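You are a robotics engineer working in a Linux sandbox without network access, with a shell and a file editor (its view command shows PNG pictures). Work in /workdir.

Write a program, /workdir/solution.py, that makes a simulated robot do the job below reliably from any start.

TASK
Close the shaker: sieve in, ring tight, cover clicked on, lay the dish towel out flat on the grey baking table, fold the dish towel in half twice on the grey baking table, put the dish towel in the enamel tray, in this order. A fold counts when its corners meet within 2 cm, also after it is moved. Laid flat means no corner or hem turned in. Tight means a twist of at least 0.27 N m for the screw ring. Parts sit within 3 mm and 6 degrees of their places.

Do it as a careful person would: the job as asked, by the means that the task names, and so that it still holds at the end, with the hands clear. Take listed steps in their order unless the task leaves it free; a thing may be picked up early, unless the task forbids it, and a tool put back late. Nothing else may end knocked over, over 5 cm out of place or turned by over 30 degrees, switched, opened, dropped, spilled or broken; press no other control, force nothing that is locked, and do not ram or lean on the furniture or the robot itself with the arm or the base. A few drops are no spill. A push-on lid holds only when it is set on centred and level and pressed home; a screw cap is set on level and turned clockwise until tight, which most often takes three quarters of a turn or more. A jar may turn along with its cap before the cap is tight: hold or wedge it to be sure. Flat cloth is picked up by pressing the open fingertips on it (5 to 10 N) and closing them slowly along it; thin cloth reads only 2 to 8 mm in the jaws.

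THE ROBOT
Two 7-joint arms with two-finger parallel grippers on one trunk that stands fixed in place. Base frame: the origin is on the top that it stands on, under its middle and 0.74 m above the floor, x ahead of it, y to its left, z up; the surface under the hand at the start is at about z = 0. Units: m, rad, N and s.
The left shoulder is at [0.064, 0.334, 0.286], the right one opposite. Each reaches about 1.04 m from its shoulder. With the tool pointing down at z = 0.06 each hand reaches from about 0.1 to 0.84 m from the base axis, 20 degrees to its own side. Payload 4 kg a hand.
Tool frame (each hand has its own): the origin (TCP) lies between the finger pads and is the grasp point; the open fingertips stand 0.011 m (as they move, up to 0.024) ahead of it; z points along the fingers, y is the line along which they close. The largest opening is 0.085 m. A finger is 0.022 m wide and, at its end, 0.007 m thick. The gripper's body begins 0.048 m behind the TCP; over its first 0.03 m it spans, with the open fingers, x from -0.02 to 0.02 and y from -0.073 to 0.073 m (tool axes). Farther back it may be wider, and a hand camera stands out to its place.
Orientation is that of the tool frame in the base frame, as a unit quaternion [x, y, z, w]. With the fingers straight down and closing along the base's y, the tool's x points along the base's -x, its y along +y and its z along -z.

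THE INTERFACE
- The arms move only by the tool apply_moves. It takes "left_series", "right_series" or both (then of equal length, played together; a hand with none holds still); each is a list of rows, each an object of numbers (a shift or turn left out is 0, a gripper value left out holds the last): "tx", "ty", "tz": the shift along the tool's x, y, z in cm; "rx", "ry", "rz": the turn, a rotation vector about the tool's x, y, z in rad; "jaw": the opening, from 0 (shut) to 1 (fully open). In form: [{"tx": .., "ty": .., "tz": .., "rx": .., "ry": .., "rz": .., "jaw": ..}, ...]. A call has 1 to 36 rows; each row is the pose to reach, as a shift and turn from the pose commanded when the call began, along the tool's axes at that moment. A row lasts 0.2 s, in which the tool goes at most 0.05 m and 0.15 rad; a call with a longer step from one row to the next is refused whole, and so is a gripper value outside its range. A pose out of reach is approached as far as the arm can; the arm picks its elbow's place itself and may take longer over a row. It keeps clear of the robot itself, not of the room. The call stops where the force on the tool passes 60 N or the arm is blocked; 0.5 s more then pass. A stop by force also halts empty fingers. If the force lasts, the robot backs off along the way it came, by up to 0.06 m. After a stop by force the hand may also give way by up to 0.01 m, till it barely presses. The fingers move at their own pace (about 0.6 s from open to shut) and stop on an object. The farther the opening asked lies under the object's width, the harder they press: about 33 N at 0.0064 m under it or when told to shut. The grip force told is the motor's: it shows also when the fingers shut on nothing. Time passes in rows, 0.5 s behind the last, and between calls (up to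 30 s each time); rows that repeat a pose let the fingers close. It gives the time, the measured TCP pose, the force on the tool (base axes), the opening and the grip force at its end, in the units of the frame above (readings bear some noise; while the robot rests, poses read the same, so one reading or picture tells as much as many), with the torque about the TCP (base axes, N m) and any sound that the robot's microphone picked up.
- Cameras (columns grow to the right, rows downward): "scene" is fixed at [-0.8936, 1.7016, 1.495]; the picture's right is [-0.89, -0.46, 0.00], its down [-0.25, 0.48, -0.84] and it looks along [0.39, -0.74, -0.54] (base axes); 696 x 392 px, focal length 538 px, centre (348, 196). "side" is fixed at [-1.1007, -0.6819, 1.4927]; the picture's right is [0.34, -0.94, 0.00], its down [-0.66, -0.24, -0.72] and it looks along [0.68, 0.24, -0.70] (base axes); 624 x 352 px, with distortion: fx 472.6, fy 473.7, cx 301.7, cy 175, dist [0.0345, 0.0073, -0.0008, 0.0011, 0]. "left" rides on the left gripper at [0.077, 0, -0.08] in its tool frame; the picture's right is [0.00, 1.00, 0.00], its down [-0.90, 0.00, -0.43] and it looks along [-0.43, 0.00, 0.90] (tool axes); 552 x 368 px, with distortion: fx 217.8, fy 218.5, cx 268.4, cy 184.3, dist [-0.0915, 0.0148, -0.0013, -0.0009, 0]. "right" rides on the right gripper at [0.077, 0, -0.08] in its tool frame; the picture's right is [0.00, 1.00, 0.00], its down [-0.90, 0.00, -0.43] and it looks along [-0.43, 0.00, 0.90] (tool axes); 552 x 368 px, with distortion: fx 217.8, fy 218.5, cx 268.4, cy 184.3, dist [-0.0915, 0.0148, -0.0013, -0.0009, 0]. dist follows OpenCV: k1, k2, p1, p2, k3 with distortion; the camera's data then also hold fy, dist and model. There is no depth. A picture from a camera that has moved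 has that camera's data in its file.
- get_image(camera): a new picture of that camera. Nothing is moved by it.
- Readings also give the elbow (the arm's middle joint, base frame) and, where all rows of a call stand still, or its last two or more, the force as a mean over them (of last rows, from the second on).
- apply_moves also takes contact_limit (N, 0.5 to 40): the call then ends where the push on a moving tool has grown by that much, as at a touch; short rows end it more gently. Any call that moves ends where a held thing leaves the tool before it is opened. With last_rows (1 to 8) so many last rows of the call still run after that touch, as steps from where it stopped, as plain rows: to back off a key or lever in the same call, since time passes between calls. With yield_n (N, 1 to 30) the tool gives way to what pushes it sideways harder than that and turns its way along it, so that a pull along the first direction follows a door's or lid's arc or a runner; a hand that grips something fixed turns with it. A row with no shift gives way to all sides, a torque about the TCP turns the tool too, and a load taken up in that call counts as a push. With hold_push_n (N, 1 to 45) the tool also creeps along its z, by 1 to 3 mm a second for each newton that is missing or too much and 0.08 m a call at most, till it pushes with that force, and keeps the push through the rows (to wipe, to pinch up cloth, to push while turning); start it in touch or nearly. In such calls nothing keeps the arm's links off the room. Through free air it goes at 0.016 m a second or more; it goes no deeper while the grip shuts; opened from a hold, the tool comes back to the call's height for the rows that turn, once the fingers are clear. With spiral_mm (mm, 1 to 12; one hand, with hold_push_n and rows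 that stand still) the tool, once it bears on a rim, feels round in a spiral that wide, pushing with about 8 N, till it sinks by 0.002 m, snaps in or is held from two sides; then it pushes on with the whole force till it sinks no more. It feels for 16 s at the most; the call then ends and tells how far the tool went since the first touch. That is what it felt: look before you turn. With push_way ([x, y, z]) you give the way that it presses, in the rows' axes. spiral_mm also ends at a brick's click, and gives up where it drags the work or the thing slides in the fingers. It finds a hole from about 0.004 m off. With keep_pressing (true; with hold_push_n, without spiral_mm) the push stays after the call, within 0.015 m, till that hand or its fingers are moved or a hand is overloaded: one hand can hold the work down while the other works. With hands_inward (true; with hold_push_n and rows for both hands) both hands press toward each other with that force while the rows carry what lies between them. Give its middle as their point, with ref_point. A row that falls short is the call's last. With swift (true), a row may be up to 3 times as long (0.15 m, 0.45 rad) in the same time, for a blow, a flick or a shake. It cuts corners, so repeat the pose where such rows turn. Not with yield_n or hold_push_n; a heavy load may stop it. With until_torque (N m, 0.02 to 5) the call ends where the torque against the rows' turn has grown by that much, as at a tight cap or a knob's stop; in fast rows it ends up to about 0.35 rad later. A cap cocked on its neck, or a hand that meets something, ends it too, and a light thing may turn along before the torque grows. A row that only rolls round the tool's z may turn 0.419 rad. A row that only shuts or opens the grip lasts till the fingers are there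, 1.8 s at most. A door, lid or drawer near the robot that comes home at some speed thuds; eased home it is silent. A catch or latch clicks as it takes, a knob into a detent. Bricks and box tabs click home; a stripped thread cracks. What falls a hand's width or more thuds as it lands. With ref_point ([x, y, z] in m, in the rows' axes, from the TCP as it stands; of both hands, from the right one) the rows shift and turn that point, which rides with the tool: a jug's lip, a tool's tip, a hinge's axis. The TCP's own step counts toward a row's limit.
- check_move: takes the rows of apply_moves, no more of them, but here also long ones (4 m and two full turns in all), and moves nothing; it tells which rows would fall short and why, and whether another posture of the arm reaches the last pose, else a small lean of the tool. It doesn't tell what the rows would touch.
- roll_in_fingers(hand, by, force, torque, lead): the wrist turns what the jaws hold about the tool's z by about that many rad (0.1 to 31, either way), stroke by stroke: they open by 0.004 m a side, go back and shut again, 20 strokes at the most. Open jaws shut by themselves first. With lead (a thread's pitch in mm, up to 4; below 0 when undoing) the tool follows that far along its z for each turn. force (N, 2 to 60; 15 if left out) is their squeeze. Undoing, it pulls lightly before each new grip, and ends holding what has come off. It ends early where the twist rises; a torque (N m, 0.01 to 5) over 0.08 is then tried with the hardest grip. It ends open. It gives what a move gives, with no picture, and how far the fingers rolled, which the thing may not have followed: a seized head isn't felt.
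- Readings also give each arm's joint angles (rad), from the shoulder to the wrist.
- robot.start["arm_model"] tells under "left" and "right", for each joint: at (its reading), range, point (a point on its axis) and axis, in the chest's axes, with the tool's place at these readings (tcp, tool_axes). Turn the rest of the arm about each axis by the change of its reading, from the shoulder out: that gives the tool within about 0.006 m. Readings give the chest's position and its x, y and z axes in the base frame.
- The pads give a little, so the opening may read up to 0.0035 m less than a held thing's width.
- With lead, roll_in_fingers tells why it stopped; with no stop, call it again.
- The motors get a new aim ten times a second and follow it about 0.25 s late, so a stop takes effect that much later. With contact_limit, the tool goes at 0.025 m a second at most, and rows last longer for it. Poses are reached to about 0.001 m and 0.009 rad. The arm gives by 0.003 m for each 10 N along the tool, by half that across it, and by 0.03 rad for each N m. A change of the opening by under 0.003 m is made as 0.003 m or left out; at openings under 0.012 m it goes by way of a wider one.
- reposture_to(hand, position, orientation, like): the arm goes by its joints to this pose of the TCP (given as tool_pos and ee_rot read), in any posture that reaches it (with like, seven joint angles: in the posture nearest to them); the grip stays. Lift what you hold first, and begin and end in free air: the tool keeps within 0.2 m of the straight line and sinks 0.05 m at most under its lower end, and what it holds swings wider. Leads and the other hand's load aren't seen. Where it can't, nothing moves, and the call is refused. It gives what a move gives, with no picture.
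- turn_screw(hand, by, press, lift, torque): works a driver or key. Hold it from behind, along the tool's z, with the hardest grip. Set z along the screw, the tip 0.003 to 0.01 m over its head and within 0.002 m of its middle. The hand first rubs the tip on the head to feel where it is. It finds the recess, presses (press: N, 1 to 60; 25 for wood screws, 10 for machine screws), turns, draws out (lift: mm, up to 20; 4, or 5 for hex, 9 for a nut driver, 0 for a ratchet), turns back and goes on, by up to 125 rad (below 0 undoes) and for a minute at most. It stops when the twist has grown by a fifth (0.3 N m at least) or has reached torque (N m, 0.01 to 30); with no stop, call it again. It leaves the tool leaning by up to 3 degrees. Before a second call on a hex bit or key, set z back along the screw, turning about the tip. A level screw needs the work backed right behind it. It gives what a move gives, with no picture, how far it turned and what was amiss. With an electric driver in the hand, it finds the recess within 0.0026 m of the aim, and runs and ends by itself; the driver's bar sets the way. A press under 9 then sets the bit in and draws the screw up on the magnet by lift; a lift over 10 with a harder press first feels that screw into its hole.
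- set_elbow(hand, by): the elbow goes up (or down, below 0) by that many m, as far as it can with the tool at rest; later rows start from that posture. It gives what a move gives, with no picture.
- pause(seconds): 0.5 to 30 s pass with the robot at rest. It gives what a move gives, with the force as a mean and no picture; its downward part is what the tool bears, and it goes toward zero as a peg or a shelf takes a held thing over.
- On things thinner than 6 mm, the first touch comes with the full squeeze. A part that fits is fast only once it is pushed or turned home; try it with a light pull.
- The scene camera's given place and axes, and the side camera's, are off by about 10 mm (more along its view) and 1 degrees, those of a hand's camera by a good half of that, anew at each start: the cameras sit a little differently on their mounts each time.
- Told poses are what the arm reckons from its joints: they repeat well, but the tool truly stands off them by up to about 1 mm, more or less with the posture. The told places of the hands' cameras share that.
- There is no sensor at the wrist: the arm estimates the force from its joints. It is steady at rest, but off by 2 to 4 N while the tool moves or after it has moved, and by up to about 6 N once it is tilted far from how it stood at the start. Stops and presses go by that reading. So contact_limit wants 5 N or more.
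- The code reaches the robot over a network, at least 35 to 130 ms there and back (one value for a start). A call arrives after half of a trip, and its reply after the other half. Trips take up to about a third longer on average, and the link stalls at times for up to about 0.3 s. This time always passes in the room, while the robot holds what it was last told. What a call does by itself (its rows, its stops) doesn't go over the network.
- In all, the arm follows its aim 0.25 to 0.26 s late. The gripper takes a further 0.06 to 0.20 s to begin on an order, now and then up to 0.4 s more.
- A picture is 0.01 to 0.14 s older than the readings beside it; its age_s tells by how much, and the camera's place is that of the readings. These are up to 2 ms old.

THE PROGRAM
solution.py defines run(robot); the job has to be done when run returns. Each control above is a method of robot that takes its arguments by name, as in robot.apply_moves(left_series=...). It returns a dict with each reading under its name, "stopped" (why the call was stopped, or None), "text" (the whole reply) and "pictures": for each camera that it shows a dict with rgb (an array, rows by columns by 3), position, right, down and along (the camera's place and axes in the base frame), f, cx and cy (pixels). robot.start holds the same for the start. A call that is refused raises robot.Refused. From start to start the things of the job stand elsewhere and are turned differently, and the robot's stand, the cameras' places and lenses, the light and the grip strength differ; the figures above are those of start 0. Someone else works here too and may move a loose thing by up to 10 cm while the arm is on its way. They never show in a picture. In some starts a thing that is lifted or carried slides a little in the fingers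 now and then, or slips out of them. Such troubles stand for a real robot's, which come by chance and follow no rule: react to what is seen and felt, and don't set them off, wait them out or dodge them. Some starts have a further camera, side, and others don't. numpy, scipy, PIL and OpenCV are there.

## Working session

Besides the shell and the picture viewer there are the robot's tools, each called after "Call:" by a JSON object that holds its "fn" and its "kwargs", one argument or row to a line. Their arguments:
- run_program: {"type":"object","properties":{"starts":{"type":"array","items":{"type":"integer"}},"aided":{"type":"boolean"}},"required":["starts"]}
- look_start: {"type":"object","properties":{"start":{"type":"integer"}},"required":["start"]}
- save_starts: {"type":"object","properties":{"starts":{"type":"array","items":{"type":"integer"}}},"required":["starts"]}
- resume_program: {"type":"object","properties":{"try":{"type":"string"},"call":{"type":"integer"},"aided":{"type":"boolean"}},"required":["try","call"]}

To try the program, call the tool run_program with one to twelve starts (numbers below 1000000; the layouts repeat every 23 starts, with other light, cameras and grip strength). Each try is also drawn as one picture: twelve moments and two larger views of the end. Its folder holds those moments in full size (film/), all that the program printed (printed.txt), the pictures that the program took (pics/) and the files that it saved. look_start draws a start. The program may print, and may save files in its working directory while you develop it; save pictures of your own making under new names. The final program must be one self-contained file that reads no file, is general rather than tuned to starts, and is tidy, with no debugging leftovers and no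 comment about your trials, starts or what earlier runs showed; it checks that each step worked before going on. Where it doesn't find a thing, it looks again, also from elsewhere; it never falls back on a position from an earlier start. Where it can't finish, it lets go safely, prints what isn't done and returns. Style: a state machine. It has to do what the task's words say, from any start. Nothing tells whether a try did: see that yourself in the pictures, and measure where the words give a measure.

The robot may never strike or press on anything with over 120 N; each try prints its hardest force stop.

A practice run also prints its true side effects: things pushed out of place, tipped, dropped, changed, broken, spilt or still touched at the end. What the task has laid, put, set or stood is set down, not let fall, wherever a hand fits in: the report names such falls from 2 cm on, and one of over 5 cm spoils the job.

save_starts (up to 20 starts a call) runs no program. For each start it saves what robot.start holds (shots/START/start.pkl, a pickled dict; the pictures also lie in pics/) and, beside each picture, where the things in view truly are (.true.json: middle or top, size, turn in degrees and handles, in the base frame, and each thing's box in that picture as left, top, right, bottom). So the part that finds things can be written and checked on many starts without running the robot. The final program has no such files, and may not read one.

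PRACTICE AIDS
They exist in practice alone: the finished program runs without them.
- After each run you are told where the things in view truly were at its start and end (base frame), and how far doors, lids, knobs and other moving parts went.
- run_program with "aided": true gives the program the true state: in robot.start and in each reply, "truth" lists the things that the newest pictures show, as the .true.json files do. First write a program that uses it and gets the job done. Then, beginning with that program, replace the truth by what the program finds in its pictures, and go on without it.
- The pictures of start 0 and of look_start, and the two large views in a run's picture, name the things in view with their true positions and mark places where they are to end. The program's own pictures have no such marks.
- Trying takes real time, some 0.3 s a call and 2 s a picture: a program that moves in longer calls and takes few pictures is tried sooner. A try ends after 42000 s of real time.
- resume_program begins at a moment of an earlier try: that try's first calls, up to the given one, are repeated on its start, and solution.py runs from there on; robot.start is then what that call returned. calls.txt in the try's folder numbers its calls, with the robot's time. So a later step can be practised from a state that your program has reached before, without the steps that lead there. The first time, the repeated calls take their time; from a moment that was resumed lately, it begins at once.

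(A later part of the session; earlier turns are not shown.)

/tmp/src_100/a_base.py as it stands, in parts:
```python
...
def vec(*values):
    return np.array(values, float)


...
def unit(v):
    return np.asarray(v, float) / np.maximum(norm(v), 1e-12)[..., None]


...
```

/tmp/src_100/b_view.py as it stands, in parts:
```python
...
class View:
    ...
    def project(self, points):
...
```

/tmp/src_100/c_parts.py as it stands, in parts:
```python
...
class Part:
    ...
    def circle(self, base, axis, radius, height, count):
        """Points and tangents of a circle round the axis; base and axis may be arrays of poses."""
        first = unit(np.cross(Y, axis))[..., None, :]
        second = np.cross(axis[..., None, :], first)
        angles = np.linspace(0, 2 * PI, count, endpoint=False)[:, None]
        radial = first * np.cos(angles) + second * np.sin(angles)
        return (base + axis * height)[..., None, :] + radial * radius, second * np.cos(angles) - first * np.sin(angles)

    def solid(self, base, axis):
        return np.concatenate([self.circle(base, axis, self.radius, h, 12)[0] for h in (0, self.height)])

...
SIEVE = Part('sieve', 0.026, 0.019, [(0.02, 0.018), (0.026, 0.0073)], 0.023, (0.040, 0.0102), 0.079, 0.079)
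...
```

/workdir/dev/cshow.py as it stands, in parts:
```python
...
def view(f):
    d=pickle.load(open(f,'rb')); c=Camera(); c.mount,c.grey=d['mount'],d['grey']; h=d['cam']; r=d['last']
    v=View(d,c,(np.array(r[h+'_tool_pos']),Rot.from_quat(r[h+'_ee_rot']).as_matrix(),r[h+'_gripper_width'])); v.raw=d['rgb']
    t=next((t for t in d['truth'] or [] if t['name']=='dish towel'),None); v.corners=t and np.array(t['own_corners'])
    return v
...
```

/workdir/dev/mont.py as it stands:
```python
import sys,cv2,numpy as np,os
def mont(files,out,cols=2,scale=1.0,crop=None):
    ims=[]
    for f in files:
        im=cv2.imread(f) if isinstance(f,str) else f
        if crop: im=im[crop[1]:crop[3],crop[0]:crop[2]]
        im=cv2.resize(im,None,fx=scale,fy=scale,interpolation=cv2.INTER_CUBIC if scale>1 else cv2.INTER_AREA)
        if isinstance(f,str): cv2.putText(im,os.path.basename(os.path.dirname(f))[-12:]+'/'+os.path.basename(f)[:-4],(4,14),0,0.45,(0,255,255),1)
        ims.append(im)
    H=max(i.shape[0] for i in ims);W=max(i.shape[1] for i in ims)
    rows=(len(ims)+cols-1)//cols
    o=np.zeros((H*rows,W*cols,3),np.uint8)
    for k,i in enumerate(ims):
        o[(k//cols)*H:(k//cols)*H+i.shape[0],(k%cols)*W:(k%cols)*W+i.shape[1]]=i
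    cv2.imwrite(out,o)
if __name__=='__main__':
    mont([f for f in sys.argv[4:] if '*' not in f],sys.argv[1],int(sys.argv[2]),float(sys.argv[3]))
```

```bash
cd /workdir; cat src/c_parts.py; cat > dev/sv.py <<'E'
from cshow import *
ims=[]
for n in ('024','027','043'):
    v=view('/workdir/runs/100_start113/p%sr.pkl'%n); im=cv2.resize(v.raw[:,:,::-1],None,fx=3,fy=3,interpolation=cv2.INTER_CUBIC)
    base,axis=vec(0.2595,0.2103,0.008),unit(vec(0.4552,0.0063,0.8904))
    for q in v.project(SIEVE.solid(base,axis)): cv2.circle(im,tuple((q*3+1).astype(int).tolist()),1,(0,255,0),-1)
    c=(v.project(base)*3).astype(int); ims.append(cv2.getRectSubPix(im,(600,600),tuple(map(float,c))))
cv2.imwrite('/workdir/v/m.png',np.hstack(ims))
E
cd dev; python3 sv.py; cd ../runs;  for s in 102 109 120; do echo == $s; grep -B9 -m1 "^FAILED" 100_start$s/log.txt | cut -c1-200; done
```

```text
# ---------------------------------------------------------------- the board and the shaker's parts

BOARD_TOP = 0.012


class Board:
    """The wooden board under the shaker. Its outline also serves to calibrate the hand cameras."""

    def __init__(self, values):
        self.values = values
        self.centre, self.axes, self.half = vec(*values[:2], 0), turned(Z * values[2]), np.array(values[3:5])

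    def beyond(self, points):
        """How far points lie outside the board (below 0: inside), and the way out."""
        local = ((points - self.centre) @ self.axes)[..., :2]
        corner = 0.012
        excess = np.abs(local) - self.half + corner
        way = np.where((excess > 0).any(axis=-1, keepdims=True), unit(np.maximum(excess, 0)),
                       excess == excess.max(axis=-1, keepdims=True)) * np.sign(local)
        distance = norm(np.maximum(excess, 0)) + np.minimum(excess.max(axis=-1), 0) - corner
        return distance, way @ self.axes[:, :2].T

    def outline(self, view):
        points, tangents = [], []
        for quarter in range(4):
            out, along = (self.axes @ turned(Z * quarter * PI / 2)).T[:2]
            depth, span = self.half[quarter % 2], self.half[1 - quarter % 2] - 0.018
            middle = self.centre + out * depth
            height = 0.001 if (view.told - middle) @ out > 0 else BOARD_TOP - 0.001
            points.append(middle + Z * height + np.linspace(-span, span, 30)[:, None] * along)
            tangents.append(np.tile(along, (30, 1)))
        return np.concatenate(points), np.concatenate(tangents), np.ones(120, bool)

    @staticmethod
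    def rough(view):
        """The board as the largest wood-coloured patch on the table, or None."""
        wood = (view.yellowness > 0.3) & (view.redness > 0.08) & (view.redness < view.yellowness)
        for patch in blobs(cv2.morphologyEx(wood.astype(np.uint8), cv2.MORPH_OPEN, np.ones((3, 3))), 40)[:3]:
            points = view.on_plane(pixels_of(patch), BOARD_TOP)[:, :2].astype(np.float32)
            centre, size, angle = cv2.minAreaRect(points)
            if 0.1 < min(size) and max(size) < 0.35 and -0.1 < centre[0] < WALL_X and WALL_Y < centre[1] < 0.5:
                return Board(vec(*centre, math.radians(angle), size[0] / 2, size[1] / 2))
        return None


def calibrate(views, board=None):
    """Fit the mount of the views' camera, and the board unless it is given, to the board's outline."""
    camera = views[0].camera
    start = board or next((b for b in map(Board.rough, views) if b), None)
    if start is None:
        raise Failed('the board is not in view')

    def outline(values, view):
        camera.mount = values[:6]
        return Board(values[6:]).outline(view)

    def prior(values):
        return np.r_[values[:6] / ([0.01] * 3 + [0.02] * 3), (values[6:] - start.values) * (1e5 if board else 10)]

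    sights = [(v, v.yellowness.clip(0, 0.5), v.clear(margin=12)) for v in views]
    values, share = fit_outline(np.r_[camera.mount, start.values], outline, sights, (16, 8, 4, 2), prior, 0.06)
    sights = [(v, v.colour[..., 2].copy(), v.clear(margin=5)) for v in views]
    values, share = fit_outline(values, outline, sights, (2, 1.5), prior, 0.03)
    camera.mount = values[:6]
    say('calibrate', values, share)  # DEV
    if share < 0.5:
        camera.mount = np.zeros(6)
        raise Failed("the board's outline does not fit")
    return Board(values[6:])


class Part:
    """A round part. Its pose is the middle of its underside and its axis.

    rims: (radius, height) of the circles that show as edges; foot: radius it stands on;
    grip: (width, height of the fingertips); lands, seat: its underside's height over the can's, set on and driven home."""

    def __init__(self, name, radius, height, rims, foot, grip=None, lands=0, seat=0):
        self.name, self.radius, self.height, self.rims = name, radius, height, rims
        self.foot, self.grip, self.lands, self.seat = foot, grip, lands, seat

    def resting(self, board, points):
        """The poses in which the part lies at these places: on the board, on the table or across the edge."""
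        beyond, way = board.beyond(points)
        tilt = np.full(beyond.shape, 0.4)
        for _ in range(6):
            span = self.foot + (beyond - self.height / 2 * np.sin(tilt)) / np.cos(tilt)
            tilt = np.arcsin(np.clip(BOARD_TOP / np.maximum(span, 1e-3), 0, 0.6))
        tilt = np.where((beyond > 0) & (beyond < self.foot) & (self is not CAN), tilt, 0)[..., None]
        axis = Z * np.cos(tilt) + way * np.sin(tilt)
        height = np.where(beyond[..., None] <= 0, BOARD_TOP, self.foot * np.sin(tilt))
        return (points - axis * self.height / 2) * [1, 1, 0] + Z * height, axis

    def slack(self, board, base):
        """How far the height and the tilt of a resting part may differ from what its place suggests."""
        on_edge = -0.007 < board.beyond(base)[0] < self.foot + 0.005 and self is not CAN
        return (0.004, 0.15) if on_edge else (0.001, 0.003)

    def circle(self, base, axis, radius, height, count):
        """Points and tangents of a circle round the axis; base and axis may be arrays of poses."""
        first = unit(np.cross(Y, axis))[..., None, :]
        second = np.cross(axis[..., None, :], first)
        angles = np.linspace(0, 2 * PI, count, endpoint=False)[:, None]
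        radial = first * np.cos(angles) + second * np.sin(angles)
        return (base + axis * height)[..., None, :] + radial * radius, second * np.cos(angles) - first * np.sin(angles)

    def solid(self, base, axis):
        return np.concatenate([self.circle(base, axis, self.radius, h, 12)[0] for h in (0, self.height)])

    def outline(self, base, axis, view, count=48):
        """The part's rim; of two rims, what lies outside the other as the view sees it."""
        circles = [self.circle(base, axis, radius, height, count) for radius, height in self.rims]
        shows = [np.ones(points.shape[:-1], bool) for points, _ in circles]
        for own, other in ((0, 1), (1, 0)) if len(circles) == 2 else ():
            points, (radius, height) = circles[own][0], self.rims[other]
            sight = view.place - points
            rise = (height - self.rims[own][1]) / np.maximum((sight * axis[..., None, :]).sum(axis=-1), 1e-3)
            shows[own] = norm(points + sight * rise[..., None] - (base + axis * height)[..., None, :]) > radius + 0.0005
        return (*(np.concatenate(both, axis=-2) for both in zip(*circles)), np.concatenate(shows, axis=-1))

    def image(self, view):
        return view.colour[..., 1].copy() if self is RING else view.colour

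    def looks(self, base, axis, view):
        """How well the colours inside the outline suit the part, from 0 to 1."""
        radius = {RING: 0.026, CAN: 0.025}.get(self, 0.6 * self.rims[0][0])
        pixels = view.project(self.circle(base, axis, radius, self.height, 8)[0])
        red, yellow, level = (sample(image, pixels) for image in (view.redness, view.yellowness, view.level))
        if self is RING:
            return np.clip((red - np.maximum(yellow, 0) - 0.2) / 0.3, 0, 1).mean(axis=-1)
        suits = np.clip((0.35 - np.abs(yellow) - np.abs(red)) / 0.15, 0, 1)
        if self is COVER:
            suits = suits * np.clip((level - 0.4) / 0.5, 0, 1) * np.clip(1.3 - 6 * level.std(axis=-1), 0, 1)[..., None]
        if self is SIEVE:
            suits = suits * np.clip((1.3 - level) / 0.5, 0.2, 1) * np.clip(level / 0.15, 0, 1)
        return suits.mean(axis=-1)

    def evidence(self, bases, axes, views, solids=()):
        """For each pose, how well the pictures bear it out, from 0 to 1."""
        total = weight = 0
        for view in views:
            points, along, shows = self.outline(bases, axes, view, 20)
            pixels, normals = edge_normals(view, points, along)
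            shows = shows * sample(view.clear(solids), pixels)
            image = cv2.GaussianBlur(self.image(view), (0, 0), 0.8)
            fall = sample(image, pixels - 1.5 * normals) - sample(image, pixels + 1.5 * normals)
            contrast = np.maximum(fall, 0) if self is RING else norm(fall)
            total += (contrast / (contrast + 0.1) * shows).sum(axis=-1) * self.looks(bases, axes, view)
            weight += shows.sum(axis=-1)
        return total / (weight + 6)

    def fit(self, base, axis, views, solids=(), reaches=(3, 2, 1.5), slack=(0.005, 0.1)):
        """Refine a pose; slack is how far its height and its tilt may be off. Also tells the share of edges found."""
        def pose(values):
            return values[:3], unit(axis + vec(*values[3:] * 10, 0))

        def prior(values):
            return (values - np.r_[base, 0, 0]) / [0.02, 0.02, slack[0], slack[1] / 10, slack[1] / 10] * 2

        values, share = fit_outline(np.r_[base, 0, 0], lambda v, view: self.outline(*pose(v), view),
                                    [(v, self.image(v), v.clear(solids)) for v in views], reaches, prior)
        return (*pose(values), share)


CAN = Part('can', 0.028, 0.085, [(0.0263, 0.085)], 0.028)
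SIEVE = Part('sieve', 0.026, 0.019, [(0.02, 0.018), (0.026, 0.0073)], 0.023, (0.040, 0.0102), 0.079, 0.079)
RING = Part('ring', 0.0305, 0.015, [(0.0302, 0.0138)], 0.0305, (0.061, 0.002), 0.079, 0.075)
COVER = Part('cover', 0.0245, 0.013, [(0.0241, 0.0122)], 0.0245, (0.049, 0.0025), 0.0955, 0.0895)
PARTS = (SIEVE, RING, COVER)


def grid(centre, reach, step):
    offsets = np.arange(-reach, reach + step / 2, step)
    return np.stack(np.meshgrid(centre[0] + offsets, centre[1] + offsets, [0.0]), axis=-1).reshape(-1, 3)


def search(part, views, bases, axes, slack, solids=()):
    """The pose near one of these that the pictures bear out best, and how well, from 0 to 1."""
    likely = sum(part.looks(bases, axes, view) for view in views) > 0.3 * len(views)
    bases, axes, found = bases[likely], axes[likely], []
    scores = part.evidence(bases, axes, views, solids) if likely.any() else np.zeros(1)
    while len(found) < 4 and scores.max() > max([0.25] + [score for score, _ in found]):
        best = scores.argmax()
        base, axis, share = part.fit(bases[best], axes[best], views, solids, slack=slack(bases[best]))
        say('search', part.name, base, axis, 'score %.2f share %.2f' % (scores[best], share))  # DEV
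        found.append((scores[best] * share, (base, axis)))
        scores[norm(bases - bases[best]) < 0.015] = 0
    return max(found, key=lambda fit: fit[0], default=(0, None))
== 102
sits sieve [0.0002, 0.0009, 0.0015] 0.9792 true {'centre': [0.195, 0.126, 0.101], 'yaw': -90.0, 'tilt': 0} {'centre': [0.195, 0.125, 0.055], 'yaw': -90.0, 'tilt': 0}
STATE ring call 41 t 74.1
grip plan ring cost 0.08 z [0.0967, 0.4168, -0.9039] x [0.2406, 0.8714, 0.4275] room 0.0148
43 apply t=76.9(9) r [0.019, 0.1641, 0.0785] F[-0.5, 1.3, 0.6] w0.0852 g0
44 pic p044r
sight ring [0.0194, 0.167, 0.0113] score 0.61 share 1.00 true [0.019, 0.167, 0.02]
45 apply t=78.3(3) r [0.0209, 0.1642, 0.0539] F[-0.6, 0.7, 0.9] w0.0852 g0
46 apply t=79.8(5) r [0.0195, 0.1651, 0.0465] F[0.3, 2.1, 0.5] w0.0852 g0
    | stopped in row 5 (right hand): the arm was blocked (arm near the robot's body); the commanded pose is now the measured one
FAILED ring stopped in row 5 (right hand): the arm was blocked (arm near the robot's body); the commanded pose is now the measured one
== 109
search sieve [0.2396, 0.2214, 0.0119] [0.0, 0.0, 1.0] score 0.66 share 0.90
STATE sieve call 24 t 36.1
grip plan sieve cost 0.13 z [-0.1103, 0.4114, -0.9048] x [-0.2342, 0.8739, 0.4259] room 0.0092
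26 apply t=51.9(7) r [0.2398, 0.2194, 0.091] F[2.1, -1.6, 1.5] w0.0619 g0
27 pic p027r
sight sieve [0.2404, 0.2193, 0.0115] score 0.57 share 0.96 true [0.221, 0.22, 0.022]
28 apply t=52.9(4) r [0.2408, 0.2148, 0.0658] F[0.8, -1.7, 2.4] w0.0619 g0
29 apply t=55.1(7) r [0.2421, 0.2152, 0.0452] F[1.0, 0.1, 2.0] w0.0619 g0
30 apply t=56.4(4) r [0.241, 0.2164, 0.0454] F[1.6, -0.3, 2.1] w0.0338 g0
FAILED sieve the sieve is not in the jaws
== 120
40 apply t=70.0(3) r [0.1667, 0.0981, 0.177] F[-0.5, 1.4, 0.5] w0.0851 g0
41 pic p041r
sits sieve [0.0002, 0.0007, -0.0002] 1.0 true {'centre': [0.194, 0.126, 0.101], 'yaw': 171.0, 'tilt': 0} {'centre': [0.195, 0.125, 0.055], 'yaw': -90.0, 'tilt': 0}
STATE ring call 41 t 70.0
grip plan ring cost 0.03 z [0.1102, 0.4114, -0.9048] x [0.2342, 0.8739, 0.4259] room 0.0161
43 apply t=72.7(8) r [0.0786, 0.2056, 0.079] F[0.8, 0.5, -0.3] w0.0851 g0
44 pic p044r
sight ring [0.0797, 0.2081, 0.0119] score 0.02 share 0.04 true [0.127, 0.189, 0.02]
45 apply t=74.4(4) r [0.0783, 0.2062, 0.1758] F[-0.7, 1.8, 0.2] w0.0851 g0
FAILED ring the ring is not where it lay
```

View /workdir/v/m.png

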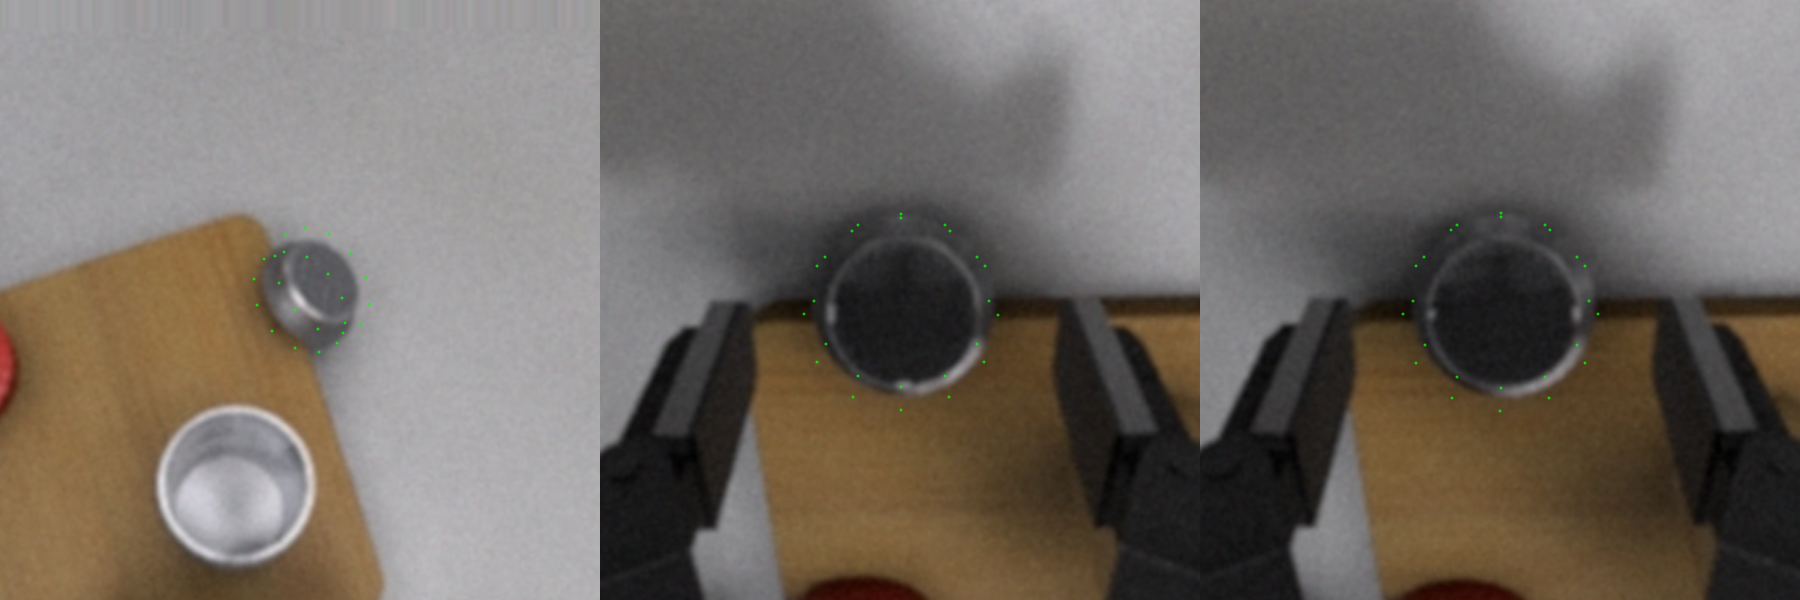

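```bash
cd /workdir/runs; f=""; for s in 100 107 109 120; do d=100_start$s; f="$f $(ls $d/p*rclosed.png | tail -n1) $(ls $d/p*rapex.png | tail -n1) $(ls $d/p*rlanded.png | tail -n1) $(ls $d/p*rtowed.png | tail -n1)"; done; python3 ../dev/mont.py /workdir/v/m.png 4 0.88 $f; for s in 100 107 109 120; do awk '/^STATE second fold/{s=1} /^STATE find/{s=0} s' 100_start$s/log.txt | grep -B1 "GAPS closed" | grep apply | sed -e 's/F\[[^]]*\]//g'; awk '/^STATE put away/{s=1} s' 100_start$s/log.txt | grep -E "g[1-9]" | head -1; done; grep -n "anchored" /tmp/src_0*/f_towel.py | cut -c1-170
```

```text
385 apply t=621.8(24) l [0.4572, 0.127, 0.0289]  w0.0041 g34 r [0.4534, -0.0709, 0.0285]  w0.0048 g34
401 apply t=654.8(68) r [0.3394, -0.0969, 0.0251] F[-1.1, 0.0, 6.5] w0.0043 g7
231 apply t=424.8(75) l [0.4525, 0.1257, 0.029]  w0.0036 g5 r [0.4515, -0.0681, 0.0287]  w0.0040 g38
412 apply t=708.9(22) l [0.4603, 0.125, 0.0335]  w0.0032 g37 r [0.4589, -0.0677, 0.0347]  w0.0036 g38
428 apply t=735.7(36) r [0.3402, -0.0931, 0.0258] F[-0.9, -0.5, 8.7] w0.0040 g37
289 apply t=535.3(69) l [0.4547, 0.1242, 0.0283]  w0.0034 g39 r [0.4558, -0.0702, 0.0288]  w0.0034 g10
305 apply t=561.9(28) r [0.3448, -0.0999, 0.0257] F[1.3, -0.9, 5.6] w0.0046 g24
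359 apply t=609.6(62) l [0.4498, 0.1235, 0.0294]  w0.0035 g42 r [0.45, -0.0669, 0.0312]  w0.0046 g13
375 apply t=636.5(26) r [0.3401, -0.1016, 0.0259] F[0.9, 0.1, 7.4] w0.0038 g36
/tmp/src_086/f_towel.py:152:    def pinch(self, spots, width, push=7, clearance=0.004, step=0.0, anchored=False):
/tmp/src_086/f_towel.py:156:        If anchored, the hand moves in as it shuts, so that the inner finger stays where it is.
/tmp/src_086/f_towel.py:165:            shift = (tilted(hand, width) - tilted(hand, opening))[:, 2] * 0.02 - spots[hand][2] * anchored * (width - opening) / 2
/tmp/src_086/f_towel.py:425:        middle, both = self.take_up(spots, 0.0026, 0.04, push=8, clearance=0.005, step=0.002, anchored=True)
```

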